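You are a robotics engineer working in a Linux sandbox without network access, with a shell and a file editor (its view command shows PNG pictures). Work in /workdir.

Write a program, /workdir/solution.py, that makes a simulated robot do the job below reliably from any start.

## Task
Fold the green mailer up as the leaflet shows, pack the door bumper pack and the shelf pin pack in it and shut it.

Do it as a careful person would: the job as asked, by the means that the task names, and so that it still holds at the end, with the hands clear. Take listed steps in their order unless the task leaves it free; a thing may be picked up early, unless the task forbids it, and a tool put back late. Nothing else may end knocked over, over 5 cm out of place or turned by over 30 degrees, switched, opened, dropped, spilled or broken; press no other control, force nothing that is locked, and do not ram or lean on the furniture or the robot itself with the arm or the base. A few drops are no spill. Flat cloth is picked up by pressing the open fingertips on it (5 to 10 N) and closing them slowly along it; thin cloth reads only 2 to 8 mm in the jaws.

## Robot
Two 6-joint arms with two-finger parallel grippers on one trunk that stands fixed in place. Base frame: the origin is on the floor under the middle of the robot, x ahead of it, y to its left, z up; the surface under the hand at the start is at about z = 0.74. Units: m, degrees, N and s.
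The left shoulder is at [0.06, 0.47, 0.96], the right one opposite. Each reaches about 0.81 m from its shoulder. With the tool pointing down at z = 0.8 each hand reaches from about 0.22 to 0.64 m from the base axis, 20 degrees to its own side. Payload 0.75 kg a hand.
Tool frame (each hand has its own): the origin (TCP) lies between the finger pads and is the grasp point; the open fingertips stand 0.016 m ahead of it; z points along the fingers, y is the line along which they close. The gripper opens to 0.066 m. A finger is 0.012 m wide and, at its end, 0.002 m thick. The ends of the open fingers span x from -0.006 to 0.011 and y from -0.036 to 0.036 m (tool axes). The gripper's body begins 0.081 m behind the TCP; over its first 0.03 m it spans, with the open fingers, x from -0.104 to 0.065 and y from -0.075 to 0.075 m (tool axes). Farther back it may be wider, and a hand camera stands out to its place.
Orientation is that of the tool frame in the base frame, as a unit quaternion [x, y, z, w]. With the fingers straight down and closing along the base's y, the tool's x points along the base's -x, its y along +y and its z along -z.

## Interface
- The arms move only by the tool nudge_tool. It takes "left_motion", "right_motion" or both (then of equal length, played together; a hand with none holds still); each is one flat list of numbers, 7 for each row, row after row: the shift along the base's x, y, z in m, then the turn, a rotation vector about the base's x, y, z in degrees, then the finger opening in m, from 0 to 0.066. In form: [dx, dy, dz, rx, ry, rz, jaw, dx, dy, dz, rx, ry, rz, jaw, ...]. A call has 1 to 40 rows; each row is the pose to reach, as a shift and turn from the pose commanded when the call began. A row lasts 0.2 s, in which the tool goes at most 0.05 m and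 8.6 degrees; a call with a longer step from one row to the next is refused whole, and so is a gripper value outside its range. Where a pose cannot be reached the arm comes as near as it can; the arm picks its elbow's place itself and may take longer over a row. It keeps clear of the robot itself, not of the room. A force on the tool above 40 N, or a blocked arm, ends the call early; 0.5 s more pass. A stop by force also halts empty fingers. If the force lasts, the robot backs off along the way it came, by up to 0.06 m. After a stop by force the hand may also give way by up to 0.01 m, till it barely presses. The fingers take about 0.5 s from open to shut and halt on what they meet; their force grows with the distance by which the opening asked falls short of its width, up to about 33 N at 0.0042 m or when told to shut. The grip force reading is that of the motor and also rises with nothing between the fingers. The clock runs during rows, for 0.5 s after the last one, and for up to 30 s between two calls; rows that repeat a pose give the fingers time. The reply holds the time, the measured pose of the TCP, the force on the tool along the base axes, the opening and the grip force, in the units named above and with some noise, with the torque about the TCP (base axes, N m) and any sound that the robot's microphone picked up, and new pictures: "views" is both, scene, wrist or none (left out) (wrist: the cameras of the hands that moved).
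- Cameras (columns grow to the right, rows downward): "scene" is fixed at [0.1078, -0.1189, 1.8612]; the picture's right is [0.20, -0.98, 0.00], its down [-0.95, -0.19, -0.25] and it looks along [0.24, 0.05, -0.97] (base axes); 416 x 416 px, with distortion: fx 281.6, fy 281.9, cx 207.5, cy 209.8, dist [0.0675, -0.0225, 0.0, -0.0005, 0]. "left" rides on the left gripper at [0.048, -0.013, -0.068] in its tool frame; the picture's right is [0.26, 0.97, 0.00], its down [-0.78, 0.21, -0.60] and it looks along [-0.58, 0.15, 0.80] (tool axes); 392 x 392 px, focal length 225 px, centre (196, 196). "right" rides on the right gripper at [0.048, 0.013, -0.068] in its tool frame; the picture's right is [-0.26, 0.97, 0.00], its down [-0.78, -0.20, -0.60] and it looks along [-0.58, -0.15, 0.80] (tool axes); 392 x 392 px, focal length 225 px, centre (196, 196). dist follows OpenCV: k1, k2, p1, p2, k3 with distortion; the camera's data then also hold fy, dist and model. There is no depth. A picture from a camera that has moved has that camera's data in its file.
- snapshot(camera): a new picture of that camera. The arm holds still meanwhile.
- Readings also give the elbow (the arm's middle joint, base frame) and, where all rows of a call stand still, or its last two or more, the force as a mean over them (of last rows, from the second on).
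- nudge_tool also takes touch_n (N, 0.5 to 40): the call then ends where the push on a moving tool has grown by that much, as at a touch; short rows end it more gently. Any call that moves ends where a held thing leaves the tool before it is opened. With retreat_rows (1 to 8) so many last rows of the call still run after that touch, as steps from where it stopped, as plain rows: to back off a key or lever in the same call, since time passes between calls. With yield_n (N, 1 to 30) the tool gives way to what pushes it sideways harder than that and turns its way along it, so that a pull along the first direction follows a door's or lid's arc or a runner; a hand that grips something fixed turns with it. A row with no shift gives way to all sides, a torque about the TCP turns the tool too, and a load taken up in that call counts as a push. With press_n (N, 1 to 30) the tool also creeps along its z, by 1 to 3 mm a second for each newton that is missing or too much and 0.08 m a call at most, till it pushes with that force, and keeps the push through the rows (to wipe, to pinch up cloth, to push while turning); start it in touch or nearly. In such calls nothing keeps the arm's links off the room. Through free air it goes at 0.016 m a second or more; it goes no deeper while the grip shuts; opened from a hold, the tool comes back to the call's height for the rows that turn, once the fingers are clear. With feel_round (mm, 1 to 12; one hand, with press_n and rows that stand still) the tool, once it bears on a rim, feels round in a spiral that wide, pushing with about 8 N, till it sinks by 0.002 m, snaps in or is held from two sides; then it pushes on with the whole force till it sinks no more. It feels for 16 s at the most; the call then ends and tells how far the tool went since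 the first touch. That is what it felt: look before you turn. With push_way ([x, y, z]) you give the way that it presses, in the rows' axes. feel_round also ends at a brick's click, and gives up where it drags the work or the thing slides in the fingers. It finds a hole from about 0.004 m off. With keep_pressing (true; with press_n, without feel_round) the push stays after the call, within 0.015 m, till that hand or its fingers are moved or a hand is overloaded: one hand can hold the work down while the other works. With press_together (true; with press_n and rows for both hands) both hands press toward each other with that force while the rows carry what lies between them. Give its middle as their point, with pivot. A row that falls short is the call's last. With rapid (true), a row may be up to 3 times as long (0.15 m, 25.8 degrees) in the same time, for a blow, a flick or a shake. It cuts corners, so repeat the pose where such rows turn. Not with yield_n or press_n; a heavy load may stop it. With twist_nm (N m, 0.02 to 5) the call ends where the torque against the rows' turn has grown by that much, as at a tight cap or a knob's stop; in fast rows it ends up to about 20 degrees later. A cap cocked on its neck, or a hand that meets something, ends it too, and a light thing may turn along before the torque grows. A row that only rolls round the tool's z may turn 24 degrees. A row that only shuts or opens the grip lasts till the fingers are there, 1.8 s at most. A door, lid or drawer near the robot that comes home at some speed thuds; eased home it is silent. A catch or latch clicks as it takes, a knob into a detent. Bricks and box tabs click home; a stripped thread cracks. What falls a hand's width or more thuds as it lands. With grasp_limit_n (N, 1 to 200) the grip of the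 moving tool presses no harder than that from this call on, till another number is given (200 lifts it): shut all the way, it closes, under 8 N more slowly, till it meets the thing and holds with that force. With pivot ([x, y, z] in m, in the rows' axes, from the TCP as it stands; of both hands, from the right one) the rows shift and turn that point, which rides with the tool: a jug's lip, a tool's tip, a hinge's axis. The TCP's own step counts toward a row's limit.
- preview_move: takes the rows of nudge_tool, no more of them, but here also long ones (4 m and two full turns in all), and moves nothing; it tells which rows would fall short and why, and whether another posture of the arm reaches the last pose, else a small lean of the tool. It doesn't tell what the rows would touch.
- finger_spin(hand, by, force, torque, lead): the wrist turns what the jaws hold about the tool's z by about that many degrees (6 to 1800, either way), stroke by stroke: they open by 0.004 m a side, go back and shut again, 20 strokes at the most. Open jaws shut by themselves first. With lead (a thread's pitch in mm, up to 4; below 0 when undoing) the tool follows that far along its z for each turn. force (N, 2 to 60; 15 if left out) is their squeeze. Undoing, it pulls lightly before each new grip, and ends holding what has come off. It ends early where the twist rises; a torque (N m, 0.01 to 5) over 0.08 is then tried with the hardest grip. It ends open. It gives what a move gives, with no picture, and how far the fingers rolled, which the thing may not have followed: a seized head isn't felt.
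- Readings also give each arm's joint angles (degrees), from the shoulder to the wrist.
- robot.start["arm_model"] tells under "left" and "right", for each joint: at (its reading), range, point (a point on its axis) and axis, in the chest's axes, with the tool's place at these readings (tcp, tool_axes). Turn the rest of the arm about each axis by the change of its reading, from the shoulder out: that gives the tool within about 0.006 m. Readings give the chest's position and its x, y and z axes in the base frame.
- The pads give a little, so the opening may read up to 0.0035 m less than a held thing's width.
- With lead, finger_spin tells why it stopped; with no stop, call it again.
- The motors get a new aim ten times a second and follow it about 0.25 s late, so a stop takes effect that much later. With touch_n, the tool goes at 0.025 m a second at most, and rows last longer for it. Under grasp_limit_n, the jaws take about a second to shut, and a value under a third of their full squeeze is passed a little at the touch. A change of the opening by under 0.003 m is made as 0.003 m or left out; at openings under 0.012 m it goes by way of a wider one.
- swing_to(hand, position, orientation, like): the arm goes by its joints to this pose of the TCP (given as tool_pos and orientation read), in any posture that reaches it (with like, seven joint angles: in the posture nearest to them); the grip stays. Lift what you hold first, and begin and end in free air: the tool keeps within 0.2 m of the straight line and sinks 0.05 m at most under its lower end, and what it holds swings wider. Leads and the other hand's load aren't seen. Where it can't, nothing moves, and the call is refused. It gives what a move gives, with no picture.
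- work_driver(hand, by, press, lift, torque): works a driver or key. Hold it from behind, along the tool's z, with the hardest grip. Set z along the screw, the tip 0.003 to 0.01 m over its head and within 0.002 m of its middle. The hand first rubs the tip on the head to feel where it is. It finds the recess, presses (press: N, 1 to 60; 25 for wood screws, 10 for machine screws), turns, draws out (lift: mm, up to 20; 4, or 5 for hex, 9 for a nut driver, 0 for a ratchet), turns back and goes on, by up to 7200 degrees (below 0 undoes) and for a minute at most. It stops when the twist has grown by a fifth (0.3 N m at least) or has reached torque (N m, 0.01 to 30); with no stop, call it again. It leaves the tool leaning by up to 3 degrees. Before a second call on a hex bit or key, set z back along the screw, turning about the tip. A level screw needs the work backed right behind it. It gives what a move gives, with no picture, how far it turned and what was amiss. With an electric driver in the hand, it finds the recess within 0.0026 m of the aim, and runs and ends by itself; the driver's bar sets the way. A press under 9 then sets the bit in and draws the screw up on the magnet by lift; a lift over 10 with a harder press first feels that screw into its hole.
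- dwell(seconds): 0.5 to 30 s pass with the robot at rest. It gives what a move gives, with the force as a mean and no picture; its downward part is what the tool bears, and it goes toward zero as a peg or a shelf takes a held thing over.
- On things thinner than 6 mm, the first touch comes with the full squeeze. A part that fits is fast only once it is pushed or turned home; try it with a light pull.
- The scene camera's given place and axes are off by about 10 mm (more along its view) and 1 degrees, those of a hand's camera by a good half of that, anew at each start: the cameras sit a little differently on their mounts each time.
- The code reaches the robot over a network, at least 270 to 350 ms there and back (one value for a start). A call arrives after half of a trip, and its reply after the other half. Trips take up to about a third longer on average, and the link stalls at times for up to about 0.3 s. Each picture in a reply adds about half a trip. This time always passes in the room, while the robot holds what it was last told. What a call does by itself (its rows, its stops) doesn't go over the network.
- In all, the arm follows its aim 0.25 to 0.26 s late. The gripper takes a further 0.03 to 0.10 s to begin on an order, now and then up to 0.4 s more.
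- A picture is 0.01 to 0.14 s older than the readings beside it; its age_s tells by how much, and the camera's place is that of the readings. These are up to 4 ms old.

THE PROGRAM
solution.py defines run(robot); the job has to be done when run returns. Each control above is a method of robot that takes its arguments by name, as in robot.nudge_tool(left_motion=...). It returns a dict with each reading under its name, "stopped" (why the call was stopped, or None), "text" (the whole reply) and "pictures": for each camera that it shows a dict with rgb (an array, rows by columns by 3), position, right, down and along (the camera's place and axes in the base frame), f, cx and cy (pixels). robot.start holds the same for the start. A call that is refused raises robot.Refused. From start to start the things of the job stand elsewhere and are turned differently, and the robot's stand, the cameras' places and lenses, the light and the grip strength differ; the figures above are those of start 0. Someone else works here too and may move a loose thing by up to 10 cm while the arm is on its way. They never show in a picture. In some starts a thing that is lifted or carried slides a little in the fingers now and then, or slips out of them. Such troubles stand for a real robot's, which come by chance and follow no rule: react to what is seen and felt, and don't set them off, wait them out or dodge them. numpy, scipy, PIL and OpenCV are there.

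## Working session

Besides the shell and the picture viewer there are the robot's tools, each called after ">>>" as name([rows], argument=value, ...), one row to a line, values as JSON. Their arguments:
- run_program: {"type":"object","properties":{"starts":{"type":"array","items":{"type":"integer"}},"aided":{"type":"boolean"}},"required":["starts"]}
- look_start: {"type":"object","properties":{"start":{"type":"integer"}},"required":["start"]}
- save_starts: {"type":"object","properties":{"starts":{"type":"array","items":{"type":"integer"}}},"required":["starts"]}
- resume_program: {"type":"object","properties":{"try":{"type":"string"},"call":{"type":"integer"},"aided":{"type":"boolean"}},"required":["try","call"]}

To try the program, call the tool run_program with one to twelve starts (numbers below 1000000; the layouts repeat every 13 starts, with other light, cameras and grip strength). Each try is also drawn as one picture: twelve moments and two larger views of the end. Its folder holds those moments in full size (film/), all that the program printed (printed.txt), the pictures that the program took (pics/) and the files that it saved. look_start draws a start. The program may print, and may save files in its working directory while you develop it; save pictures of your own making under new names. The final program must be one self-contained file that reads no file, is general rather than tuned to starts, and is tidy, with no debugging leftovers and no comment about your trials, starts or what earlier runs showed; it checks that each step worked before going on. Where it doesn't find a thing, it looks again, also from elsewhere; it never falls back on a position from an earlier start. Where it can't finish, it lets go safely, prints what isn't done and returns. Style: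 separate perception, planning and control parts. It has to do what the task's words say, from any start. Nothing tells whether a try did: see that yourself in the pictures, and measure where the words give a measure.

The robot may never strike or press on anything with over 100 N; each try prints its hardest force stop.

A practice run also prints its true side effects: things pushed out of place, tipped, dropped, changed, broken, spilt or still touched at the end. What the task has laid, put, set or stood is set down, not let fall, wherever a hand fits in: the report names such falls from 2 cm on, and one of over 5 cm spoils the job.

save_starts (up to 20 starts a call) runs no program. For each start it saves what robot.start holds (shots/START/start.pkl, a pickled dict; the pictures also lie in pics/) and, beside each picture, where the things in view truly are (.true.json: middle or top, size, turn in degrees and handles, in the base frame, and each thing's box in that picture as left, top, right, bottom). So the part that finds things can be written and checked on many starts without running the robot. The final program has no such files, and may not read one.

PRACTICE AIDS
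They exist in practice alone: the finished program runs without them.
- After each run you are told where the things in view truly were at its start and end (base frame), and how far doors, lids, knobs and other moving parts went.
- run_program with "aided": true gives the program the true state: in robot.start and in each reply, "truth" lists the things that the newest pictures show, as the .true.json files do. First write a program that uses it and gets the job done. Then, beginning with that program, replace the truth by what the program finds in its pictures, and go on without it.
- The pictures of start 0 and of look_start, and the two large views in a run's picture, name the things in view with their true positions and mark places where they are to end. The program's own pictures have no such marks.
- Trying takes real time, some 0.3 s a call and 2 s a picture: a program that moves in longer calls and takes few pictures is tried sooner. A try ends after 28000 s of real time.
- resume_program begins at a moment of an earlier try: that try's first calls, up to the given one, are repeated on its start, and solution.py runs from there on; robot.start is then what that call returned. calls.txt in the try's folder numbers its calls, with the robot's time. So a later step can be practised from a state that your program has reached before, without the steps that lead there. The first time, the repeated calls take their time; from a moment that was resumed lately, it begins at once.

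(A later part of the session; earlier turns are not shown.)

```bash
cd /workdir; cat src/d_see.py
```

```text
# ======================================================================= perception

NOTHING, INSIDE, OUTSIDE = (0, 0), (255, 0), (255, 255)


def square(size):
    return np.ones((size, size), np.uint8)


class Camera:
    """A pinhole camera: its place, its axes (right, down, along) as columns, and its lens."""

    def __init__(self, place, axes, focal, centre):
        self.place, self.axes, self.focal, self.centre = place, axes, focal, centre

    def moved(self, pivot, rotation, shift):
        return Camera(pivot + rotation @ (self.place - pivot) + shift, rotation @ self.axes, self.focal, self.centre)

    def pixels(self, points):
        """Picture coordinates, counted from the picture's corner."""
        local = (points - self.place) @ self.axes
        return local[..., :2] / np.maximum(local[..., 2:], 1.0) * self.focal + self.centre

    def on_level(self, pixels, height):
        rays = np.c_[(pixels - self.centre) / self.focal, np.ones(len(pixels))] @ self.axes.T
        return self.place + rays * (height - self.place[2]) / np.minimum(rays[:, 2:], -1e-3)

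    def fill(self, canvas, points, colour):
        """Paints the convex figure that these points span; what is too near is cut off."""
        depth = (points - self.place) @ self.axes[:, 2] - 10
        if depth.min() < 0:
            near, far = depth < 0, depth >= 0
            share = depth[far, None] / (depth[far, None] - depth[near])
            cuts = points[far, None] + share[..., None] * (points[near] - points[far, None])
            points = np.r_[points[far], cuts.reshape(-1, 3)]
        if len(points) > 2:
            spots = self.pixels(points) * len(canvas) / (2 * self.centre[1]) - 0.5
            cv2.fillConvexPoly(canvas, cv2.convexHull(np.round(16 * spots).astype(np.int32)), colour, shift=4)


class View:
    """A picture of a hand's camera, sorted into card, packs and the robot's own dark parts."""

    def __init__(self, picture, hand, q):
        self.hand, self.q = hand, q
        axes = Rotation.from_matrix(np.c_[picture['right'], picture['down'], picture['along']]).as_matrix()
        self.as_read = Camera(1000 * np.array(picture['position']), axes, picture['f'],
                              np.array([picture['cx'], picture['cy']], float))
        red, green, blue = np.moveaxis(np.log(picture['rgb'].astype(np.float32) + 6), 2, 0)
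        tint = green - np.maximum(red, blue)
        smooth, light = cv2.GaussianBlur(tint, (0, 0), 1.2), np.maximum(red, green)
        bright = light > np.percentile(light, 95) - 0.75
        card = np.percentile(np.r_[smooth[bright & (smooth > 0.15)], [0.25] * 200], 35)
        table = np.median(np.r_[smooth[bright & (smooth < 0.05)], [-0.07] * 200])
        pale = np.percentile(np.r_[light[smooth > 0.15], [np.percentile(light, 95) - 0.3] * 200], 85)
        greenness = np.clip(((tint - table) / (card - table) - 0.2) / 0.6, 0, 1)
        darkness = np.clip((pale - light - 0.35) / 0.3, 0, 1) * greenness
        robot = ((light < pale - 0.3) & (smooth < 0.75 * card)).astype(np.uint8)
        self.clear = 1 - cv2.dilate(cv2.morphologyEx(robot, cv2.MORPH_OPEN, square(5)), square(7)).astype(np.float32)
        self.card = np.dstack([greenness, darkness]).astype(np.float32)
        warmth = cv2.GaussianBlur(np.minimum(red, green) - blue, (0, 0), 0.8)
        wood = np.median(np.r_[warmth[bright & (smooth < 0.05)], [0.2] * 200])
        self.packs = {'door bumper pack': (warmth < min(wood, 0.2) - 0.5) & (blue > green),
                      'shelf pin pack': (warmth > wood + 0.45) & (np.abs(red - green - 0.05 + table) < 0.2)}

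    def camera(self, calibration):
        """The camera where it truly was."""
        (tcp, axes), (tip, true_axes) = forward(self.hand, self.q), calibration.tip(self.q)
        camera = self.as_read.moved(tcp, true_axes @ axes.T, tip - TCP_TO_TIP * true_axes[:, 2] - tcp)
        return camera.moved(camera.place, turn(true_axes @ calibration.tilt), true_axes @ calibration.mount)


def far_to_near(corners, normals, eye):
    """An order of the panels in which none hides a later one."""
    middles = np.array([points.mean(0) for points in corners])
    toward = normals * np.sign(((eye - middles) * normals).sum(1))[:, None]
    heights = [points @ toward.T - (middles * toward).sum(1) for points in corners]
    lowest, highest = np.array([h.min(0) for h in heights]), np.array([h.max(0) for h in heights])
    hides, left, order = np.minimum(-lowest.T, highest), list(range(len(corners))), []
    while left:
        order.append(left.pop(int(np.maximum(hides[np.ix_(left, left)] - 1, 0).sum(1).argmin())))
    return order


def paint_mailer(canvas, camera, mailer):
    """Paints the mailer as the camera should see it."""
    names = list(PANELS)
    corners = [mailer.corners(name) for name in names]
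    normals = np.array([mailer.pose(name)[0][:, 2] for name in names])
    for i in far_to_near(corners, normals, camera.place):
        name, points = names[i], corners[i]
        inside = (camera.place - points[0]) @ normals[i] > 0
        lift = normals[i] * (CARD if inside else -CARD) / 2
        if len(CUT_SIDES[name]):
            rim = points[CUT_SIDES[name]]
            facing = np.cross(rim[:, 1] - rim[:, 0], normals[i])
            facing *= np.sign(((rim[:, 0] - points.mean(0)) * facing).sum(1))[:, None]
            for side in rim[((camera.place - rim[:, 0]) * facing).sum(1) > 0]:
                camera.fill(canvas, np.r_[side + lift, side - lift], NOTHING)
        camera.fill(canvas, points + lift, INSIDE if inside else OUTSIDE)
        for slot in SLOTS if name == 'base' else ():
            camera.fill(canvas, slot @ mailer.pose(name)[0].T + mailer.pose(name)[1] + lift, NOTHING)


class Match:
    """Compares what was seen in some pictures with paintings of a model that has a few numbers free."""

    def __init__(self, seen, weights, paint):
        self.seen, self.weights, self.paint = seen, weights, paint
        self.shrunk = {}

    def gap(self, values, shrink, blur):
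        """Blurred difference between painting and pictures, at a `shrink`th of their size."""
        size = len(self.seen[0]) // shrink
        small = lambda image: cv2.resize(image, (size, size), interpolation=cv2.INTER_AREA)
        if shrink not in self.shrunk:
            self.shrunk[shrink] = [(small(s * w), small(w)) for s, w in zip(self.seen, self.weights)]
        gaps = []
        for i, (seen, weight) in enumerate(self.shrunk[shrink]):
            canvas = np.zeros((3 * size, 3 * size, 2), np.uint8)
            self.paint(canvas, i, values)
            gaps.append(cv2.GaussianBlur(small(canvas) * weight / 255 - seen, (0, 0), blur).ravel())
        return np.concatenate(gaps) * shrink

    def cost(self, values):
        return float(np.abs(self.gap(values, 2, 0.8)).sum())

    def refine(self, values, steps, spread, stages=((4, 2.0), (2, 1.5), (2, 0.8), (1, 1.0))):
        """Gauss-Newton from coarse to fine. `steps` move an edge by a pixel or so; `spread` is how far each
        number may lie from its first value. Gives the numbers and how much the pictures tell about them."""
        first, values, prior = np.array(values, float), np.array(values, float), np.diag(np.asarray(spread) ** -2.0)
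        for shrink, blur in stages:
            reach = np.asarray(steps) * shrink * blur
            slopes = np.array([self.gap(values + e, shrink, blur) - self.gap(values - e, shrink, blur)
                               for e in np.diag(reach)]) / (2 * reach[:, None]).astype(np.float32)
            told, gap = slopes @ slopes.T / 4, self.gap(values, shrink, blur)
            for _ in range(6):
                change = -np.linalg.solve(told + prior, slopes @ gap / 4 + prior @ (values - first))
                change /= max(1, np.abs(change / reach).max() / 2.5)
                trial = self.gap(values + change, shrink, blur)
                if trial @ trial > gap @ gap:
                    break
                values, gap = values + change, trial
                if np.abs(change / reach).max() < 0.05:
                    break
        return values, told


def card_match(views, paint, outside=0.6):
    return Match([view.card for view in views],
                 [view.clear[..., None] * np.float32([1, outside]) for view in views], paint)


def find_blank(views, calibrations):
    """Rough place of the flat blank: slides and turns its outline over a plan of the table."""
    cell, corner, size = 6.0, np.array([-100.0, -600.0]), 200
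    grid = np.dstack([*(corner[:, None, None] + cell * np.mgrid[:size, :size]), np.full((size, size), TABLE)])
    votes, count = np.zeros((size, size), np.float32), 0.5
    for view in views:
        camera = view.camera(calibrations[view.hand])
        spots = camera.pixels(grid).astype(np.float32)
        clear = cv2.remap(view.clear, spots, None, cv2.INTER_LINEAR)
        votes, count = votes + clear * (2 * cv2.remap(view.card[..., 0], spots, None, cv2.INTER_LINEAR) - 1), count + clear
    best = []
    for yaw in range(-180, 180, 4):
        stencil, flat = np.zeros((111, 111), np.float32), Mailer(0, 0, yaw)
        for name in PANELS:
            cv2.fillConvexPoly(stencil, np.round(flat.corners(name)[:, 1::-1] / cell + 55).astype(np.int32), 1)
        score = cv2.filter2D(votes / count, -1, stencil, borderType=cv2.BORDER_CONSTANT) / stencil.sum()
        best.append((score.max(), *(corner + cell * np.array(np.unravel_index(score.argmax(), score.shape))), yaw))
    return Mailer(*max(best)[1:]) if max(best)[0] > 0.35 else None


def track(views, calibrations, mailer, creases, wide=(), drift=4.0):
    """Fits the mailer's place and some creases (name: doubt) to the views, after trying each crease in
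    `wide` (name: angles) over its range. Gives the mailer and the remaining doubt of each crease."""
    cameras, names = [view.camera(calibrations[view.hand]) for view in views], list(creases)
    model = lambda values: Mailer(*values[:3], {**mailer.angles, **dict(zip(names, values[3:]))})
    match = card_match(views, lambda canvas, i, values: paint_mailer(canvas, cameras[i], model(values)))
    values = np.r_[mailer.x, mailer.y, mailer.yaw, [mailer[name] for name in names]]
    for name in wide:
        free = np.arange(len(values)) == 3 + names.index(name)
        values = min((np.where(free, angle, values) for angle in wide[name]), key=match.cost)
    steps = np.r_[1, 1, 0.4, [0.4 if name in ('back', 'lid') else 1 for name in names]]
    spread = np.r_[drift, drift, drift / 2, list(creases.values())]
    values, told = match.refine(values, steps, spread, ((8, 2.0),) * (drift > 8) + ((4, 2.0), (4, 0.8), (2, 1.0), (1, 1.0)))
    doubt = np.sqrt(np.diag(np.linalg.inv(told + np.diag(spread ** -2.0))))
    return model(values), dict(zip(names, doubt[3:]))


def find_pack(name, views, calibrations, floor=TABLE):
    """The pack of that name as it lies on a level, from the views that show it best; None if none does."""
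    found, (length, width, height) = [], Pack.SIZES[name]
    for view in views:
        mask = cv2.morphologyEx(view.packs[name].astype(np.uint8), cv2.MORPH_CLOSE, square(5))
        blobs = cv2.findContours(cv2.morphologyEx(mask, cv2.MORPH_OPEN, square(3)), cv2.RETR_EXTERNAL,
                                 cv2.CHAIN_APPROX_SIMPLE)[0]
        if blobs:
            camera, blob = view.camera(calibrations[view.hand]), cv2.convexHull(max(blobs, key=cv2.contourArea))
            outline = camera.on_level(blob[:, 0] + 0.5, floor + height * 0.7)[:, :2].astype(np.float32)
            share = cv2.contourArea(outline) / (length * width)
            if 0.45 < share < 2.4 and cv2.contourArea(blob) > 150:
                seen = cv2.fillConvexPoly(np.zeros_like(view.card), blob, (1, 0))
                found.append((cv2.contourArea(blob) * min(share, 1) ** 3, cv2.minAreaRect(outline)[0], camera, seen,
                              np.maximum(view.clear, seen[..., 0])[..., None] * np.float32([1, 0])))
    if not found:
        return None
    _, middles, cameras, seen, weights = zip(*sorted(found, key=lambda item: -item[0])[:2])
    match = Match(seen, weights, lambda canvas, i, v: cameras[i].fill(canvas, Pack(name, *v, floor).corners(), INSIDE))
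    start = min(((*middles[0], yaw) for yaw in range(0, 180, 12)), key=match.cost)
    return Pack(name, *match.refine(start, [1, 1, 2], [30, 30, 30])[0], floor)


class Sighting:
    """The camera's pose against the flat blank in one view, and how well that view fixes it."""

    def __init__(self, view, calibration, mailer, rough):
        self.view, self.mailer, start = view, mailer, view.camera(calibration)
        green = np.argwhere(view.card[..., 0] * view.clear > 0.5)[::20, ::-1]
        self.pivot = np.median(start.on_level(np.r_[green, [start.centre]], TABLE), axis=0)
        placed = lambda values: start.moved(self.pivot, about(values[:3], 1), values[3:])
        match = card_match([view], lambda canvas, _, values: paint_mailer(canvas, placed(values), mailer), 0)
        stages = ((8, 2.0), (8, 1.0), (4, 1.5), (4, 0.8), (2, 1.0)) if rough else ((2, 1.0), (1, 1.0), (1, 0.8))
        values, told = match.refine(np.zeros(6), [1.2, 1.2, 0.5, 1, 1, 2.5], [3, 3, 6, 30, 30, 12], stages)
        self.camera, self.misfit = placed(values), match.cost(values) / max(len(green), 1)
        doubt = np.linalg.inv(told + 1e-4 * np.eye(6)) + np.diag([0.08, 0.08, 0.05, 0.3, 0.3, 0.3]) ** 2
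        self.scale = np.linalg.cholesky(np.linalg.inv(doubt)).T

    def miss(self, calibration, mailer):
        """How far off this view is, in units of its doubt, with the arm so and the blank there."""
        camera = self.view.camera(calibration).moved(
            mailer.at(), about(Z, self.mailer.yaw - mailer.yaw), self.mailer.at() - mailer.at())
        spin = turn_between(self.camera.axes, camera.axes)
        shift = camera.place - self.camera.moved(self.pivot, turn(spin), 0).place
        return self.scale @ np.r_[np.degrees(spin), shift]


def calibrate(views, mailer):
    """Finds the errors of both arms and cameras, and the flat blank's place, from many views of it."""
    spread = np.array([0.7, 0.5, 0.7, 2, 2, 2, 4, 4, 3, 3, 3, 3, 0.5, 0.5, 0.5])
    values = np.r_[np.zeros(30), mailer.x, mailer.y, mailer.yaw]
    unpack = lambda v: ({hand: Calibration(hand, v[15 * i:15 * i + 15]) for i, hand in enumerate(HANDS)},
                        Mailer(*v[30:]))
    for rough in (True, False):
        calibrations, mailer = unpack(values)
        sightings = [Sighting(view, calibrations[view.hand], mailer, rough) for view in views]

        def misses(v):
            arms, blank_now = unpack(v)
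            return np.concatenate([s.miss(arms[s.view.hand], blank_now) for s in sightings] + [v[:30] / np.tile(spread, 2)])
        for loss in ('soft_l1', 'cauchy'):
            values = least_squares(misses, values, loss=loss, f_scale=2.0, max_nfev=25).x
    scatter = np.linalg.norm(misses(values)[:-30].reshape(-1, 6), axis=1)
    return (*unpack(values), scatter, sightings)
```

```bash
cd /workdir; cat src/e_plan.py src/f_ctl.py
```

```text
# ======================================================================= planning

class Goal:
    """A point on a hand's way. What is left out stays as it was; `push` is the force to exert."""

    def __init__(self, tip=None, axes=None, jaw=None, push=None):
        self.tip, self.axes, self.jaw, self.push = tip, axes, jaw, push

    def shifted(self, shift):
        return Goal(self.tip + shift, self.axes, self.jaw, self.push)


WORK_PLACE = (385.0, 70.0, -80.0)
SURVEY = {
    'left': [(66, 4, 122, -52, 51, -31), (57, 6, 117, 15, 40, 42), (42, 5, 126, 72, 27, 18), (11, 21, 144, 114, 77, 1),
             (19, 49, 65, 65, 75, 110), (26, 50, 64, 48, 108, -18), (29, 55, 43, 18, 108, -58)],
    'right': [(81, 19, 113, -80, 61, -35), (31, 47, 65, 70, 72, 93), (24, 30, 113, 104, 61, 58), (53, 0, 126, 75, 24, 37),
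              (54, 19, 116, 49, 27, 16), (35, 52, 64, 57, 90, 21), (38, 54, 35, 13, 107, -68)]}
SCOOP_LEAN, SCOOP_FORCE = 24.0, 10.0


def between(stages, count):
    """Rows of numbers that run evenly through the stages, `count` rows to each."""
    stages = np.array(stages, float)
    return [a + share * (b - a) for a, b in zip(stages, stages[1:]) for share in np.arange(1, count + 1) / count]


def leaning(toward, lean, camera_side):
    """Fingers down, with the wrist leaning that way."""
    return tool_axes(-Z * cosd(lean) - toward * sind(lean), camera_side)


def by_finger(point, axes, jaw, side, push=None):
    """The goal that puts the tip of the finger on that side at the point."""
    return Goal(point - jaw / 2 * axes[:, 1] * np.sign(axes[:, 1] @ side), axes, jaw, push)


def holding(mailer, right, back, lean_right, lean_back, camera):
    """Shut fingers on the base; the camera is turned by that angle from the right toward the back."""
    return Goal(mailer.at(right, back, CARD), tool_axes(-mailer.way(lean_right, lean_back, 1),
                                                        mailer.way(cosd(camera), sind(camera))), 0)


class Scoop:
    """Lifts a flat flap: the outer pad presses against its edge and carries it up round the crease."""

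    def __init__(self, flap, length, along, camera_side):
        self.flap, self.length, self.along = flap, length, along
        self.axes = leaning(flap.out, SCOOP_LEAN, camera_side)

    def finger(self, point, push=None):
        return by_finger(point, self.axes, OPEN, self.flap.out, push)

    def at(self, angle, beyond=0.0, push=None):
        return self.finger(self.flap.bent(angle).at(self.length + beyond, self.along, -0.5), push)

    def lift(self, top):
        """Up to `top` degrees, pressing toward the crease, less so once the card lies on the pad."""
        return [self.at(angle, -4, -self.flap.bent(angle).out * np.interp(angle, [30, 65], [SCOOP_FORCE, 2]))
                for angle in np.arange(4, top + 1, 4)]

    def over(self, start, top):
        """On over the crease with the fingertip on the flap's outer face."""
        return [self.finger(self.flap.bent(angle).at(np.interp(angle, [start, start + 16], [-4, -15]) + self.length,
                                                     self.along, -2), 0 * Z) for angle in np.r_[start + 4:top:5, top]]


def wing_pinch(mailer, hand, back, lid, wing, tilt, depth=20.0, off=0.0, jaw=None):
    """Fingers on a lid wing, pointing at its crease, with the mailer folded so."""
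    frame = mailer.folded({'back': back, 'lid': lid, hand + ' wing': wing}).frame(hand + ' wing')
    return Goal(frame.at(depth, 200, off), tool_axes(frame.way(-cosd(tilt), -sind(tilt)), -frame.along), jaw)


def ear_push(mailer, hand, name, angle, radius=47.0, clear=5.0):
    """Shut fingers from above at the outer face of an ear that is folded so far."""
    flat, ear = mailer.frame(name, 0), mailer.frame(name, angle)
    height = 104 * np.sign(PANELS[name].outline[0, 1])
    return Goal(ear.at(radius, height, -clear), tool_axes(-mailer.way(0.35 * SIDE[hand], 0, 1), -mailer.back), 0)


def side_folded(mailer, hand, outer, over):
    """The mailer with one outer side wall up so far and its inner wall turned `over` from it."""
    return mailer.folded({hand + ' outer': outer, hand + ' top': over / 2, hand + ' inner': over / 2})


def straddle(mailer, hand, outer, over, radius, lean, jaw=None):
    """One fingertip on the inner side wall's outer face; the other, unless `jaw` is given, on the outer wall's."""
    point = side_folded(mailer, hand, outer, over).frame(hand + ' inner').at(radius, 0, -CARD / 2)
    wall = mailer.frame(hand + ' outer', 0)
    if jaw is None:
        jaw = (CARD / 2 - (point - wall.origin) @ wall.out) / cosd(lean)
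    return by_finger(point, leaning(wall.out, lean, -mailer.back), jaw, -wall.out)


# ======================================================================= control

class Servo:
    """Aims one soft arm: learns its joints' friction, its sag and the offset of its command."""

    GIVE = np.radians([0.3, 0.15, 0.18, 0.8, 0.8, 1.0]) / 1000

    def __init__(self, hand, reply):
        self.hand, self.calibration = hand, Calibration(hand)
        self.model = np.r_[np.radians([0.17, 0.72, 0.43, 0.25, 0.2, 0.2]), np.ones(6), np.zeros(6)]
        self.doubt = np.diag(np.r_[np.radians([0.05, 0.15, 0.1, 0.08, 0.05, 0.05]), np.full(6, 0.2),
                                   np.zeros(6)] ** 2)
        self.jaw = OPEN
        self.read(reply)
        self.restart()

    def read(self, reply):
        self.q = read_joints(reply, self.hand)
        self.force = np.array(reply[self.hand + '_wrist_force'])
        self.opening = 1000 * reply[self.hand + '_opening']

    def restart(self):
        """Starts afresh from the readings, with the command known only roughly."""
        self.aim, self.way, self.push = self.q, np.zeros(6), np.zeros(3)
        self.command = forward(self.hand, self.q - weight_sag(self.hand, self.q))
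        self.model[12:] = self.doubt[12:] = self.doubt[:, 12:] = 0
        self.doubt[12:, 12:] = np.diag(np.r_[8, 8, 10, np.radians([1.5] * 3)] ** 2)

    def now(self):
        return self.calibration.tip(self.q)

    def aimed(self):
        return self.calibration.tip(self.aim)

    def miss(self):
        return self.now()[0] - self.aimed()[0]

    def give(self, way):
        """How far the fingertips yield, in mm for each newton, to a force along that way."""
        lever = way @ jacobian(self.hand, self.aim, self.aimed()[0])[:3]
        return float(lever ** 2 @ self.GIVE)

    def _drift(self, q, way):
        """Linear map from the model to how far the joints come to rest off their command."""
        tcp, axes = forward(self.hand, q)
        slope = jacobian(self.hand, q, tcp)
        slope[3:] = axes.T @ slope[3:]
        return np.c_[-np.diag(way), np.diag(weight_sag(self.hand, q)), np.linalg.inv(slope)]

    def row(self, q, way, push):
        """The command that brings the joints to q, moving that way and pushing so."""
        tcp, axes = forward(self.hand, q)
        load = self.GIVE * (push @ jacobian(self.hand, q, tcp + TCP_TO_TIP * axes[:, 2])[:3])
        tcp, axes = forward(self.hand, q + load - self._drift(q, way)[:, :12] @ self.model[:12])
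        return tcp - self.model[12:15], axes @ turn(-self.model[15:]), load

    def rows(self, path):
        """Commands for a path of (joints, jaw, push), with each joint's friction made up for."""
        way, rows = self.way, []
        last = self.aim + self.row(self.aim, way, self.push)[2]
        for q, jaw, push in path:
            strain = q + self.row(q, way, push)[2]
            moves = np.abs(strain - last) > np.radians(0.04)
            way, last = np.where(moves, np.sign(strain - last), way), np.where(moves, strain, last)
            rows.append((self.row(q, way, push)[:2], q, way, jaw, push))
        return rows

    def learn(self, before):
        """Kalman update after a move through free air."""
        travel = np.abs(self.q - before)
        self.doubt[12:, 12:] += np.diag(np.r_[[1.0] * 3, np.radians([0.3] * 3)] ** 2) * min(travel.sum(), 1)
        slope = self._drift(self.q, self.way)
        noise = np.radians([0.11, 0.12, 0.15, 0.3, 0.15, 0.3]) + self.model[:6] * (travel < np.radians(0.08))
        gain = self.doubt @ slope.T @ np.linalg.inv(slope @ self.doubt @ slope.T + np.diag(noise ** 2))
        self.model = self.model + gain @ (self.q - self.aim)
        self.doubt = self.doubt - gain @ slope @ self.doubt
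        self.aim = self.q


class Hands:
    """Moves both hands along ways of goals."""

    def __init__(self, robot):
        self.robot, self.reply = robot, robot.start
        self.servo = {hand: Servo(hand, robot.start) for hand in HANDS}

    def __getitem__(self, hand):
        return self.servo[hand]

    def path(self, hand, goals, step, by_joints):
        """Cuts a way into rows of (joints, jaw, push)."""
        servo = self.servo[hand]
        (tip, axes), q, jaw, push, path = servo.aimed(), servo.aim, servo.jaw, servo.push, []
        for goal in goals:
            end = tip if goal.tip is None else goal.tip
            end_axes = axes if goal.axes is None else goal.axes
            end_push = push if goal.push is None else np.asarray(goal.push, float)
            jaw = jaw if goal.jaw is None else goal.jaw
            end_q, spin = servo.calibration.joints_for(end, end_axes), turn_between(axes, end_axes)
            if end_q is None:
                raise Trouble('the %s hand cannot reach %s' % (hand, np.round(end)))
            swing = np.abs(end_q - q) @ [1, 1, 1, 0.5, 1, 0.5] if by_joints else np.linalg.norm(spin)
            count = max(1, int(np.ceil(max(np.linalg.norm(end - tip) / step, np.degrees(swing) / 5,
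                                           np.linalg.norm(end_push - push) / 4) - 1e-6)))
            for share in np.arange(1, count + 1) / count:
                between = q + share * (end_q - q) if by_joints else servo.calibration.joints_for(
                    tip + share * (end - tip), turn(share * spin) @ axes)
                if between is None:
                    raise Trouble('the %s hand cannot get to %s' % (hand, np.round(end)))
                path.append((between, jaw, push + share * (end_push - push)))
            tip, axes, q, push = end, end_axes, end_q, end_push
        return path

    def move(self, ways, step=5.0, free=False, by_joints=False, **options):
        """Plays the ways (hand: goals). Moves through free air end gently and are learnt from."""
        paths = {hand: self.path(hand, goals, step, by_joints) for hand, goals in ways.items()}
        before = {hand: self.servo[hand].q for hand in paths}
        for hand, path in paths.items():
            if free:
                start, (end, jaw, push) = path[-2][0] if len(path) > 1 else self.servo[hand].aim, path[-1]
                path[-1:] = [(end + share * (start - end), jaw, push) for share in (0.45, 0.15, 0)]
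        rows = {hand: self.servo[hand].rows(path) for hand, path in paths.items()}
        length = max(map(len, rows.values()))
        for first in range(0, length, 40):
            last = min(first + 40, length)
            self._play({hand: [part[min(i, len(part) - 1)] for i in range(first, last)]
                        for hand, part in rows.items()}, options if last == length else {})
        for hand in paths if free else ():
            self.servo[hand].learn(before[hand])
        return self.reply

    def _play(self, rows, options):
        motions = {}
        for hand, part in rows.items():
            tcp, axes = self.servo[hand].command
            motions[hand + '_motion'] = [float(value) for (end, end_axes), _, _, jaw, _ in part for value in np.r_[
                (end - tcp) / 1000, np.degrees(turn_between(axes, end_axes)), jaw / 1000]]
        self.reply = self.robot.nudge_tool(**motions, **options)
        for hand, part in rows.items():
            servo = self.servo[hand]
            servo.command, servo.aim, servo.way, servo.jaw, servo.push = part[-1]
        for servo in self.servo.values():
            servo.read(self.reply)
        if self.reply['stopped'] or 'out of reach' in self.reply['text']:
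            for servo in self.servo.values():
                servo.restart()
            raise Trouble('the move was cut short: %s' % (self.reply['stopped'] or 'out of reach'))
```

```bash
cd /workdir; cat dev/j.py dev/chk.py dev/hold.py dev/b.sh dev/x0.py dev/log.py dev/dry.py dev/e14.py dev/out.sh dev/mont.py
```

```text
WORK = (385.0, 70.0, -80.0)
PARK = {'left': np.array([330.0, 430.0, TABLE]), 'right': np.array([370.0, -310.0, TABLE])}
HOME = {'left': Goal(np.array([340.0, 330.0, 930.0]), tool_axes(-Z, -X)), 'right': Goal(np.array([360.0, -200.0, 930.0]), tool_axes(-Z, -X))}
PACKS = {'right': 'door bumper pack', 'left': 'shelf pin pack'}
TN = lambda n: n + ' wall' if n.split()[-1] in ('front', 'back', 'outer', 'inner') else n.replace('tuck', 'tuck flap').replace('top', 'wall top').replace('wing', 'lid wing')
AB = lambda n: ''.join(w[0] for w in n.split()) if ' ' in n else n


class Job:
    def __init__(s, robot, angles=None):
        s.r, s.b = robot, Hands(robot); cal4(s.b)
        s.m, s.T = Mailer(*WORK, angles), {}
        s.take(robot.start)

    def take(s, reply):
        T = truth(reply); s.T.update(T); m = s.m
        if 'green mailer' in T:
            t = T['green mailer']; m = m.placed(1e3 * t['centre'][0], 1e3 * t['centre'][1], t['yaw']); s.tilt = t['tilt']
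        s.seen = [n for n in CREASES if TN(n) in T]
        m = m.folded({n: T[TN(n)]['now'] for n in s.seen})
        ks = [n for n in ('front', 'back', 'left outer', 'right outer') if n in s.seen]
        if ks and 'green mailer' in T:
            e = least_squares(lambda p: np.r_[np.concatenate([m.placed(*p).frame(n).origin[:2] - 1e3 * np.array(T[TN(n)]['pivot'][:2]) for n in ks]), p[0] - m.x, p[1] - m.y, p[2] - m.yaw], [m.x, m.y, m.yaw]).x
            m = m.placed(*e)
        s.m = m

    def say(s, tag, hand=None, look=False):
        if look: s.look(None)
        else: s.take(s.b.reply)
        m = s.m; M = np.array([m.right, m.back, Z])
        print('%.0f' % s.b.reply['time'], tag, '@%.0f %.0f %.1f' % (m.x, m.y, m.yaw) + (' TILT%d' % s.tilt if s.tilt else ''), ' '.join('%s=%.0f' % (AB(n), m[n]) for n in s.seen if abs(m[n]) > 1.5),
              *([] if hand is None else ['miss', M @ s.b[hand].miss(), 'F', M @ s.b[hand].force, 'op %.1f' % s.b[hand].opening]), s.b.reply['text'].split('sound')[1][:40] if 'sound' in s.b.reply['text'] else '')

    def look(s, tag='look', cams=('scene', 'left', 'right')):
        seen = set()
        for c in cams: s.take(s.r.snapshot(camera=c)); seen |= set(s.seen)
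        s.seen = [n for n in CREASES if n in seen]
        if tag: print(tag, '@%.1f %.1f %.1f' % (s.m.x, s.m.y, s.m.yaw), ' '.join('%s=%.0f' % (AB(n), s.m[n]) for n in s.seen if abs(s.m[n]) > 1.5))

    def travel(s, ways, **o):
        s.b.move(ways, 30, free=True, by_joints=True, **o)

    def up(s, hands, height=60, **o):
        s.b.move({h: [Goal(push=0 * Z), Goal(s.b[h].aimed()[0] + height * Z)] for h in hands}, 20, free=True, **o)

    def home(s, hands=HANDS, **o):
        s.travel({h: [Goal(HOME[h].tip, HOME[h].axes, OPEN)] for h in hands}, **o)

    def land(s, goals, above=100):
        s.travel({h: [Goal(g.tip + above * Z, g.axes, g.jaw)] for h, g in goals.items()})
        for dz, step in ((25, 20), (7, 6)): s.b.move({h: [Goal(g.tip + dz * Z)] for h, g in goals.items()}, step, free=True)

    def press(s, goals, force=24, above=100):
        s.land(goals, above)
        s.b.move({h: [Goal(g.tip), Goal(push=-force * Z)] for h, g in goals.items()}, 4)

    def park(s):
        G, P = {}, {}
        for h, n in PACKS.items():
            t = s.T[n]; a = wrap(t['yaw'] - 180 - 30 * SIDE[h], 180) + 180 + 30 * SIDE[h]
            G[h] = Goal(np.r_[1e3 * np.array(t['centre'][:2]), TABLE + 4], tool_axes(-Z, about(Z, a) @ X), OPEN)
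        s.travel({h: [Goal(g.tip + 120 * Z, g.axes, OPEN)] for h, g in G.items()}, views='wrist')
        s.b.move({h: [Goal(g.tip + 30 * Z)] for h, g in G.items()}, 20, free=True)
        s.b.move({h: [Goal(g.tip)] for h, g in G.items()}, 8, free=True)
        s.b.move({h: [Goal(jaw=0)] + [Goal()] * 5 for h in G}, grasp_limit_n=10); print('grip', [s.b[h].opening for h in G])
        s.b.move({h: [Goal(g.tip + 25 * Z), Goal(PARK[h] + 29 * Z, tool_axes(-Z, -X))] for h, g in G.items()}, 15, views='wrist')
        s.b.move({h: [Goal(PARK[h] + 4 * Z), Goal(), Goal(jaw=OPEN), Goal(), Goal()] for h in G}, 6)
        s.up(HANDS, 120, grasp_limit_n=200)

    def drag(s, to=WORK):
        m = s.m
        G = lambda k: {h: Goal(k.at(90 * SIDE[h], 40, 3), tool_axes(-Z + 0.4 * SIDE[h] * Y, -X), 0) for h in HANDS}
        s.press(G(m), 8); s.say('pressed', 'left')
        a, e = np.array([m.x, m.y, m.yaw]), np.array(to)
        ks = [G(m.placed(*(a + t * (e - a)))) for t in np.linspace(0, 1, 12)[1:]]
        s.b.move({h: [k[h] for k in ks] for h in HANDS}, 20, views='wrist'); s.say('dragged', 'left')
        s.up(HANDS, 120); s.look()

    def scoop(s, h, name, along, length, hinge=None, lean=17, over=11, top=60, cam=None):
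        f = s.m.frame(name, 0); cam = -f.along if cam is None else cam
        R = tool_axes(-Z * cosd(lean) - f.out * sind(lean), cam); out = R[:, 1] * np.sign(R[:, 1] @ f.out)
        at = lambda a, rad: f.bent(a).at(rad, along) + (2.5 * sind(lean) - 1.5) * Z - 33 * out
        p = at(0, length + 6)
        s.land({h: Goal(p, R, OPEN)}, 80)
        s.b.move({h: [Goal(p), Goal(push=-3 * Z), Goal()]}, 2)
        s.b.move({h: [Goal(at(0, length - over)), Goal()]}, 2)
        s.b.move({h: [Goal(at(a, length - over), push=0 * Z) for a in np.arange(4, top + 1, 4)]}, 12, views='wrist'); s.say('scoop ' + name, h)

    def back(s):
        m = s.m
        s.press({'right': Goal(m.at(-10, -35, 3), tool_axes(m.way(-.5, .3, -.83), m.way(1, 1.5)), 0)}); s.look()
        s.scoop('left', 'left wing', 203, 54.3, top=52); m = s.m
        def pinch(th, ph, al, tilt, off=0.0, out=8, jaw=None):
            f = m.folded({'back': th, 'lid': ph, 'left wing': al}).frame('left wing')
            return Goal(f.at(out, 200, off), tool_axes(f.way(-cosd(tilt), -sind(tilt)), -f.along), jaw)
        s.b.move({'left': [pinch(3, 0, 42, 0, 29, 30), pinch(3, 0, 42, 0, 29, 12)]}, 6, views='wrist'); s.say('ready', 'left')
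        s.b.move({'left': [pinch(3, 0, 42, 0, j / 2 - 2, 12, j) for j in (55, 44, 33, 22, 11)] + [pinch(3, 0, 42, 0, 0, 12, 0), Goal(), Goal()]}, 8, views='wrist'); s.say('pinched', 'left')
        last = (3, 0, 42, 0)
        for k in ((20, 3, 35, 5), (45, 5, 10, 12), (70, 0, -10, 15), (85, -35, -10, 18), (120, -55, 0, 22), (140, -63, 0, 24), (158, -70, 0, 25), (125, -55, 0, 22), (92, -40, 0, 18)):
            s.b.move({'left': [pinch(*(np.array(last) + t * (np.array(k) - last)), out=12) for t in np.linspace(0, 1, 7)[1:]]}, 8, views='both'); s.say(k, 'left'); last = k
            if k[0] == 158: s.r.dwell(seconds=5)
        s.b.move({'left': [Goal(jaw=OPEN), Goal(), Goal(), pinch(*last, out=80)]}, 15); s.look()
        s.up(['right'], 60); s.home(); s.look()
# offline clearance checker and wire-frame drawing
import glob
for f in sorted(glob.glob('/workdir/src/[a-f]_*.py')): exec(compile(open(f).read(), f, 'exec'))
np.set_printoptions(precision=1, suppress=True, linewidth=200)
def _box(x0,x1,y0,y1,z0,z1): return np.array([[x,y,z] for z in (z0,z1) for x,y in ((x0,y0),(x1,y0),(x1,y1),(x0,y1))],float)
def hand_parts(hand,jaw):
    P={}
    for s,n in ((1,'+'),(-1,'-')):
        j=jaw/2
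        def sec(z):
            t=-z/68; return [[x,s*y,z] for x,y in ((-6-26*t,j+4*t),(6+16*t,j+4*t),(6+16*t,j+2+24*t),(-6-26*t,j+2+24*t))]
        P['tip'+n]=np.array(sec(0)+sec(-15)); P['fing'+n]=np.array(sec(-15)+sec(-68)); P['carr'+n]=_box(-25,15,s*(j+4),s*(j+24),-68,-97)
    y=13*SIDE[hand]
    P['rail']=_box(-30,12,-76,76,-97,-121); P['cam']=_box(30,62,y-13,y+13,-86,-111); P['d405']=_box(-104,-30,-21,21,-111,-156); P['body']=_box(-35,28,-32,32,-121,-235)
    return P
def _samp(b,n=7):
    t=np.linspace(0,1,n); a,c,d=[g.ravel()[:,None] for g in np.meshgrid(t,t,t)]
    f=lambda q:(q[0]*(1-a)+q[1]*a)*(1-c)+(q[3]*(1-a)+q[2]*a)*c
    return f(b[:4])*(1-d)+f(b[4:])*d
def cloud(hand,g,jaw=None):
    jaw=g.jaw if g.jaw is not None else jaw or 0
    return {k:_samp(b,11 if k in('rail','body','d405') else 7)@g.axes.T+g.tip for k,b in hand_parts(hand,jaw).items()}
def pdist(m,name,P):
    f=m.frame(name); o=PANELS[name].outline; d=P-f.origin; q=np.c_[d@f.out,d@f.along]; w=d@f.normal
    a=o; b=np.roll(o,-1,0); e=b-a; t=np.clip(((q[:,None]-a)*e).sum(2)/(e*e).sum(1),0,1); ed=np.linalg.norm(q[:,None]-a-t[...,None]*e,axis=2).min(1)
    with np.errstate(all='ignore'):
        ins=(((a[:,1]>q[:,1:])!=(b[:,1]>q[:,1:]))&(q[:,:1]<a[:,0]+(q[:,1:]-a[:,1])*e[:,0]/e[:,1])).sum(1)%2==1
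    return np.hypot(np.where(ins,0,ed),w)-1.5
def clear(m,hand,g,other=None,lim=10,jaw=None,tag='',skip=()):
    C=cloud(hand,g,jaw); out=[]
    for k,P in C.items():
        for n in PANELS:
            if n in skip or (k.startswith('tip') and n=='base'): continue
            d=pdist(m,n,P).min()
            if d<lim and not k.startswith('tip') and not (k.startswith('fing') and d>3): out.append('%s/%s %.0f'%(k,n,d))
        if not k.startswith(('tip','fing')) and P[:,2].min()-740<lim+3: out.append('%s/table %.0f'%(k,P[:,2].min()-740))
        d=np.hypot(np.maximum(P[:,0]-160,0),np.maximum(P[:,2]-830,0)).min()
        if d<26: out.append('%s/PLATE %.0f'%(k,d))
        z=(P[:,1]<-40)&(P[:,0]>520+.5*(P[:,2]-740))
        if z.any(): out.append(k+'/LEAFLET')
    if other is not None:
        from scipy.spatial import cKDTree
        O=cloud(OTHER[hand],other); T=cKDTree(np.vstack(list(O.values()))); d,k=min((T.query(P)[0].min(),k) for k,P in C.items())
        if d<45: out.append('%s/OTHER %.0f'%(k,d))
    q=inverse(hand,g.tip-16*g.axes[:,2],g.axes); reach=np.linalg.norm(g.tip-215.4*g.axes[:,2]-SHOULDER[hand])
    ok=q is not None and (q>JOINT_LOW).all() and (q<JOINT_HIGH).all()
    print(tag,hand[0],'r%.0f'%reach,'' if ok else 'UNREACHABLE',None if q is None else np.degrees(q).round().astype(int),'; '.join(out))
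def draw(items,path='v/d.png',s=.9,cols=2):
    """items: (mailer,{hand:goal}); each gets a view from the front and one from the left side"""
    ims=[]
    for m,hs in items:
        row=[]
        for ax in (np.array([m.right,-Z]),np.array([m.back,-Z]),np.array([m.right,-m.back])):
            W,H=int(480*s),int(330*s); im=np.full((H,W,3),255,'u1'); c=m.at(0,30 if ax[0]@m.back>.5 or ax[1]@Z==0 else 0,140)
            pr=lambda P:np.round((P-c)@ax.T*s+[W/2,H/2]).astype('i4')
            for n in PANELS: cv2.polylines(im,[pr(m.corners(n))],True,(0,150,0),1,cv2.LINE_AA)
            for h,g in hs.items():
                for b in hand_parts(h,g.jaw or 0).values(): cv2.polylines(im,[cv2.convexHull(pr(b@g.axes.T+g.tip))],True,(200,0,0) if h=='left' else (0,0,200),1,cv2.LINE_AA)
            row.append(im)
        ims.append(np.hstack(row))
    cv2.imwrite(path,np.vstack(ims))
import pickle,time
TP=pickle.load(open('/workdir/dev/truepose.pkl','rb'))
def logviews(run):
    """[(call number, hand, View, truth)] of a run's log"""
    L=pickle.load(open(run+'/log.pkl','rb')); out=[]; q={}
    for i,(n,kw,r) in enumerate(L):
        for h in HANDS:
            if h+'_tool_pos' in r: q[h]=read_joints(r,h)
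        for h,p in (r.get('pictures') or {}).items():
            if h in HANDS:
                v=View(p,h,q[h]); v.rgb=p['rgb']; v.call=i; v.truth=r.get('truth'); out.append(v)
    return out
def overlay(v,cam,m):
    c=np.zeros((784,784,2),'u1'); paint_mailer(c,cam,m); c=c[::2,::2]; e=cv2.morphologyEx(c,cv2.MORPH_GRADIENT,square(2)).max(2)>0
    im=v.rgb[...,::-1].copy(); im[v.clear<.5]//=2; im[e]=(255,0,255); return im[::-1,::-1]
def sheet(ims,cols=4,sc=.85,path='v/m.png'):
    ims=list(ims)
    while len(ims)%cols: ims.append(np.zeros_like(ims[0]))
    cv2.imwrite(path,cv2.resize(np.vstack([np.hstack(ims[r:r+cols]) for r in range(0,len(ims),cols)]),None,fx=sc,fy=sc,interpolation=cv2.INTER_AREA))
exec(open('dev/chk.py').read())
from scipy.spatial import cKDTree
from scipy.optimize import differential_evolution
def panel_points(m,skip=('base',)):
    out=[]
    for n in PANELS:
        if n in skip: continue
        o=PANELS[n].outline; g=np.mgrid[o[:,0].min():o[:,0].max():4,o[:,1].min():o[:,1].max():4].reshape(2,-1).T
        g=g[[cv2.pointPolygonTest(o.astype('f4'),tuple(map(float,p)),False)>=0 for p in g]]
        e=np.vstack([np.linspace(a,b,int(np.linalg.norm(b-a)/3)+2) for a,b in zip(o,np.roll(o,-1,0))]); g=np.r_[g,e]; f=m.frame(n)
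        out.append(f.origin+g[:,:1]*f.out+g[:,1:]*f.along)
    return np.vstack(out)
def skin(hand,jaw):
    out=[]
    for k,b in hand_parts(hand,jaw).items():
        n=9 if k in('rail','body','d405','fing+','fing-') else 4; t=np.linspace(0,1,n); e=sum((g.ravel()%1==0)*1 for g in np.meshgrid(t,t,t)); out.append(_samp(b,n)[e>=2 if n==9 else e>=1])
    return np.vstack(out)
def search(tag,hand,states,goals,bounds,want=(0,0),wt=.05,make=None):
    m=states[0]; A=cKDTree(np.vstack([panel_points(k) for k in states])); B=cKDTree(np.vstack([np.vstack(list(cloud(OTHER[hand],g).values())) for g in goals])); P0=skin(hand,0); hi=P0[:,2]<-60
    def parts(x):
        g=(make or holding)(m,*x); P=P0@g.axes.T+g.tip; q=inverse(hand,g.tip-16*g.axes[:,2],g.axes)
        if q is None: return [-50]
        return [A.query(P,distance_upper_bound=30)[0].min()-1.5,B.query(P,distance_upper_bound=70)[0].min()-22,P[hi,2].min()-746,np.hypot(np.maximum(P[:,0]-160,0),np.maximum(P[:,2]-830,0)).min()-25,np.degrees(min((q-JOINT_LOW).min(),(JOINT_HIGH-q).min(),(q[2]-.55)))-4]
    r=differential_evolution(lambda x:-min(min(parts(x)),18)+wt*np.hypot(x[0]-want[0],x[1]-want[1])+3*np.hypot(x[2],x[3]),bounds,popsize=12,maxiter=30,seed=1,polish=False)
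    x=np.round(r.x,2); print(tag,hand,'(%.0f, %.0f, %.2f, %.2f, %.0f)'%tuple(x),'card/other/table/plate/joint',np.minimum(parts(x),99)); return (make or holding)(m,*x)
BD=lambda u0,u1,v0,v1:[(u0,u1),(v0,v1),(-.8,.8),(-.6,.6),(-180,180)]
cd /workdir; cat src/[a-f]_*.py dev/x0.py dev/j.py $1 dev/log.py > solution.py; python3 dev/dry.py ${2:-4} $3 2>&1 | tail -${4:-6}
np.set_printoptions(precision=1, suppress=True, linewidth=200)
def truth(r): return {t['name'].replace('green mailer ', ''): t for t in r.get('truth', [])}
SHORT = lambda n: ''.join(w[0] for w in n.split()) if n != 'lid' else 'lid'
def show(r, tag=''):
    T = truth(r); m = T.get('green mailer')
    print('   T', tag, m and (m['centre'], m['yaw'], m['tilt']), ' '.join('%s=%.0f' % (SHORT(n), t['now']) for n, t in sorted(T.items()) if 'now' in t and abs(t['now']) > 0.6))
def rd(b, h, M=np.eye(3), tag=''):
    s = b[h]; print('%6.1f' % b.reply['time'], tag, h, 'miss', M.T @ s.miss(), 'z %.1f' % (s.now()[0][2] - TABLE), 'F', M.T @ s.force, 'op', s.opening)
def cal4(b):
    b['left'].calibration = Calibration('left', np.array([-0.2, 0, .4, .6, -2.6, -2.0, -6.1, .7, .6, -2.9, 5.1, 2.7, .1, .2, .3]))
    b['right'].calibration = Calibration('right', np.array([.7, 0, .2, -2.5, .5, 2.2, 2.1, 1.9, -1.2, 1.2, .3, .8, .6, .2, .4]))

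import pickle as _pk, builtins as _bi, traceback as _tb
class _Spy:
    def __init__(s, robot):
        s._r = robot; s.log = [('start', {}, robot.start)]; s.start = robot.start; s.Refused = robot.Refused
    def __getattr__(s, n):
        f = getattr(s._r, n)
        def g(**kw):
            r = f(**kw); s.log.append((n, kw, r)); return r
        return g
_run0 = run
_out = []
def print(*a, **k):
    _out.append(' '.join(str(x) for x in a))
def run(robot):
    spy = _Spy(robot)
    try:
        _run0(spy)
    except BaseException:
        _bi.print(_tb.format_exc()[-900:])
    finally:
        _pk.dump(spy.log, open('log.pkl', 'wb'))
        open('out.txt', 'w').write('\n'.join(_out) + '\n')
        if _out: _bi.print(_out[-1][:200])
# dry run: a robot with play that only checks the rows
import sys,pickle,numpy as np
from scipy.spatial.transform import Rotation as Rot
g={}; exec(compile(open('solution.py').read(),'solution.py','exec'),g)
class Fake:
    class Refused(Exception): pass
    dry=True
    def __init__(s,n):
        s.start=pickle.load(open(f'shots/{n}/start.pkl','rb')); s.r=dict(s.start); s.p={};s.R={}; s.n=0; s.q={}
        for h in ('left','right'):
            q=s.q[h]=g['read_joints'](s.start,h); s.p[h],s.R[h]=g['forward'](h,q-g['weight_sag'](h,q))
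    def nudge_tool(s,**kw):
        s.r=dict(s.r); s.n+=1; D=np.radians([.17,.72,.43,.25,.2,.2])
        for h in ('left','right'):
            if h+'_motion' in kw:
                m=np.array(kw[h+'_motion']).reshape(-1,7); mm=np.r_[np.zeros((1,7)),m]
                assert np.linalg.norm(np.diff(mm[:,:3],axis=0),axis=1).max()<=.05
                rr=Rot.from_rotvec(mm[:,3:6],degrees=True); a=np.degrees((rr[1:]*rr[:-1].inv()).magnitude()).max(); assert a<=8.6,a
                for i in range(len(m)):
                    p=s.p[h]+1e3*m[i,:3]; R=rr[i+1].as_matrix()@s.R[h]
                    q=g['inverse'](h,p,R,s.q[h]); q=q+g['weight_sag'](h,q); s.q[h]=np.clip(s.q[h],q-D,q+D)
                s.p[h],s.R[h]=p,R; q=s.q[h]; p,R=g['forward'](h,q)
                s.r[h+'_tool_pos']=list(p/1e3); s.r[h+'_orientation']=list(Rot.from_matrix(R).as_quat()); s.r[h+'_joint angles']=list(np.insert(np.degrees(q),2,0)); s.r[h+'_opening']=m[-1,6]
        s.r['time']+=.2*len(m)+.9; s.r['text']=''
        return s.r
    def snapshot(s,camera): return s.r
    def dwell(s,seconds): return s.r
    def preview_move(s,**k): return s.r
f=Fake(int(sys.argv[1])); g['_run0'](f); print('dry ok',f.n,'calls',round(f.r['time']),'s')
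if len(sys.argv)>2: print('\n'.join(g['_out']))
def run(robot):
    j = Job(robot); b = j.b; h = 'left'; j.tilt = 0
    j.look(cams=('scene', 'left'))
    for lean, down, over, lean1, roll in ((5, 3, 11, 5, 0), (5, 12, 14, 5, 0), (5, 12, 14, 22, 0), (5, 12, 14, 22, -12), (10, 12, 14, 22, -12), (17, 12, 18, 17, 0), (30, 12, 18, 30, 0), (5, 20, 20, 22, 0)):
        f = j.m.frame('left wing', 0); L = 54.3
        def G(out, up, ln, **k):
            R = about(f.out, roll) @ tool_axes(-Z * cosd(ln) - f.out * sind(ln), -f.along); o = R[:, 1] * np.sign(R[:, 1] @ f.out)
            return Goal(f.at(L + out, 203, up - 1.5 + 2.5 * sind(ln) + 6 * abs(sind(roll))) - 33 * o, R, **k)
        def say(t):
            p, R = b[h].now(); d = p + 33 * R[:, 1] * np.sign(R[:, 1] @ f.out) - f.at(L, 203, -1.5); j.take(b.reply); k = j.m.frame('left wing')
            return '%s(%.1f,%.1f) F%.0f,%.0f edge%.0f ' % (t, d @ f.out, d[2], b[h].force @ f.out, b[h].force[2], k.at(L, 203)[2] - 741.5)
        g = G(6, 0, lean, jaw=OPEN)
        j.travel({h: [Goal(g.tip + 25 * Z, g.axes, OPEN)]}); b.move({h: [G(6, 7, lean)]}, 6, free=True)
        b.move({h: [g, Goal(push=-down * Z), Goal()]}, 3); t = say('dn')
        b.move({h: [G(-over, 0, lean), Goal()]}, 3); t += say('in')
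        b.move({h: [Goal(push=0 * Z)] + [G(-over, 14 * s, lean + s * (lean1 - lean)) for s in (.25, .5, .75, 1)]}, 8, views='wrist'); t += say('up')
        b.move({h: [G(-over - 6, 14, lean1)] + [Goal()] * 8}, 3, views='wrist'); t += say('in2')
        b.move({h: [G(15, 14, lean1)]}, 8, views='wrist'); j.take(b.reply)
        print((lean, down, over, lean1, roll), t, '@%.0f %.0f %.1f' % (j.m.x, j.m.y, j.m.yaw), 'w%.1f b%.1f' % (j.m['left wing'], j.m['back']))
cd /workdir; R=$(ls -d runs/* | tail -1); echo $R; cut -c1-${1:-200} $R/out.txt | tr -s ' '
import sys,cv2,numpy as np
# mont.py out cols scale files...
out,cols,sc=sys.argv[1],int(sys.argv[2]),float(sys.argv[3])
ims=[]
for f in sys.argv[4:]:
    im=cv2.imread(f)
    if f.endswith('left.png') or f.endswith('right.png'): im=im[::-1,::-1].copy()
    im=cv2.resize(im,None,fx=sc,fy=sc,interpolation=cv2.INTER_CUBIC if sc>1 else cv2.INTER_AREA)
    cv2.putText(im,f.split('/')[-1][:-4],(3,12),0,0.4,(0,0,255),1)
    ims.append(im)
H=max(i.shape[0] for i in ims);W=max(i.shape[1] for i in ims)
ims=[cv2.copyMakeBorder(i,0,H-i.shape[0],0,W-i.shape[1],0) for i in ims]
while len(ims)%cols: ims.append(np.zeros_like(ims[0]))
cv2.imwrite(out,np.vstack([np.hstack(ims[r:r+cols]) for r in range(0,len(ims),cols)]))
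```

View /workdir/start0/pics/000_scene.png

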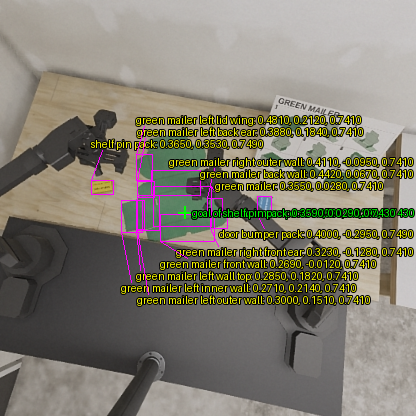

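```bash
cd /workdir; ls; ls v | head -50; ls runs; ls shots; ls runs/020_start4; cat runs/019_start4/calls.txt | cut -c1-150 | head -40
```

```text
dev
pics
runs
shots
solution.py
src
start0
v
d.png
m.png
o.png
p.png
s0.png
scenes.png
002_start1
003_start3
004_start4
005_start4
006_start4
007_start4
008_start17
008_start4
009_start4
010_start4
011_start4
012_start4
013_start4
014_start4
015_start4
016_start4
017_start4
018_start4
019_start4
020_start4
0
1
10
11
12
2
3
4
5
6
7
8
9
calls.txt
film
film.png
log.pkl
out.txt
pics
printed.txt
solution.py
1 0.2 s snapshot
2 0.7 s snapshot
3 1.1 s snapshot
4 8.0 s nudge_tool
5 10.5 s nudge_tool
6 12.6 s nudge_tool
7 14.6 s nudge_tool
8 20.3 s nudge_tool
9 23.4 s nudge_tool
10 26.0 s nudge_tool
11 32.1 s nudge_tool
12 34.2 s nudge_tool
13 36.3 s nudge_tool
14 37.9 s nudge_tool
15 41.0 s nudge_tool
16 44.1 s nudge_tool
17 44.5 s snapshot
18 44.9 s snapshot
19 45.4 s snapshot
20 52.6 s nudge_tool
21 54.6 s nudge_tool
22 56.7 s nudge_tool
23 59.3 s nudge_tool
24 59.6 s snapshot
25 60.0 s snapshot
26 60.5 s snapshot
27 66.1 s nudge_tool
28 67.9 s nudge_tool
29 69.8 s nudge_tool
30 72.0 s nudge_tool
31 74.8 s nudge_tool
32 78.3 s nudge_tool
33 81.3 s nudge_tool
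34 83.8 s nudge_tool
35 86.0 s nudge_tool
36 89.6 s nudge_tool
37 93.2 s nudge_tool
38 95.5 s nudge_tool
39 99.1 s nudge_tool
40 101.4 s nudge_tool
```

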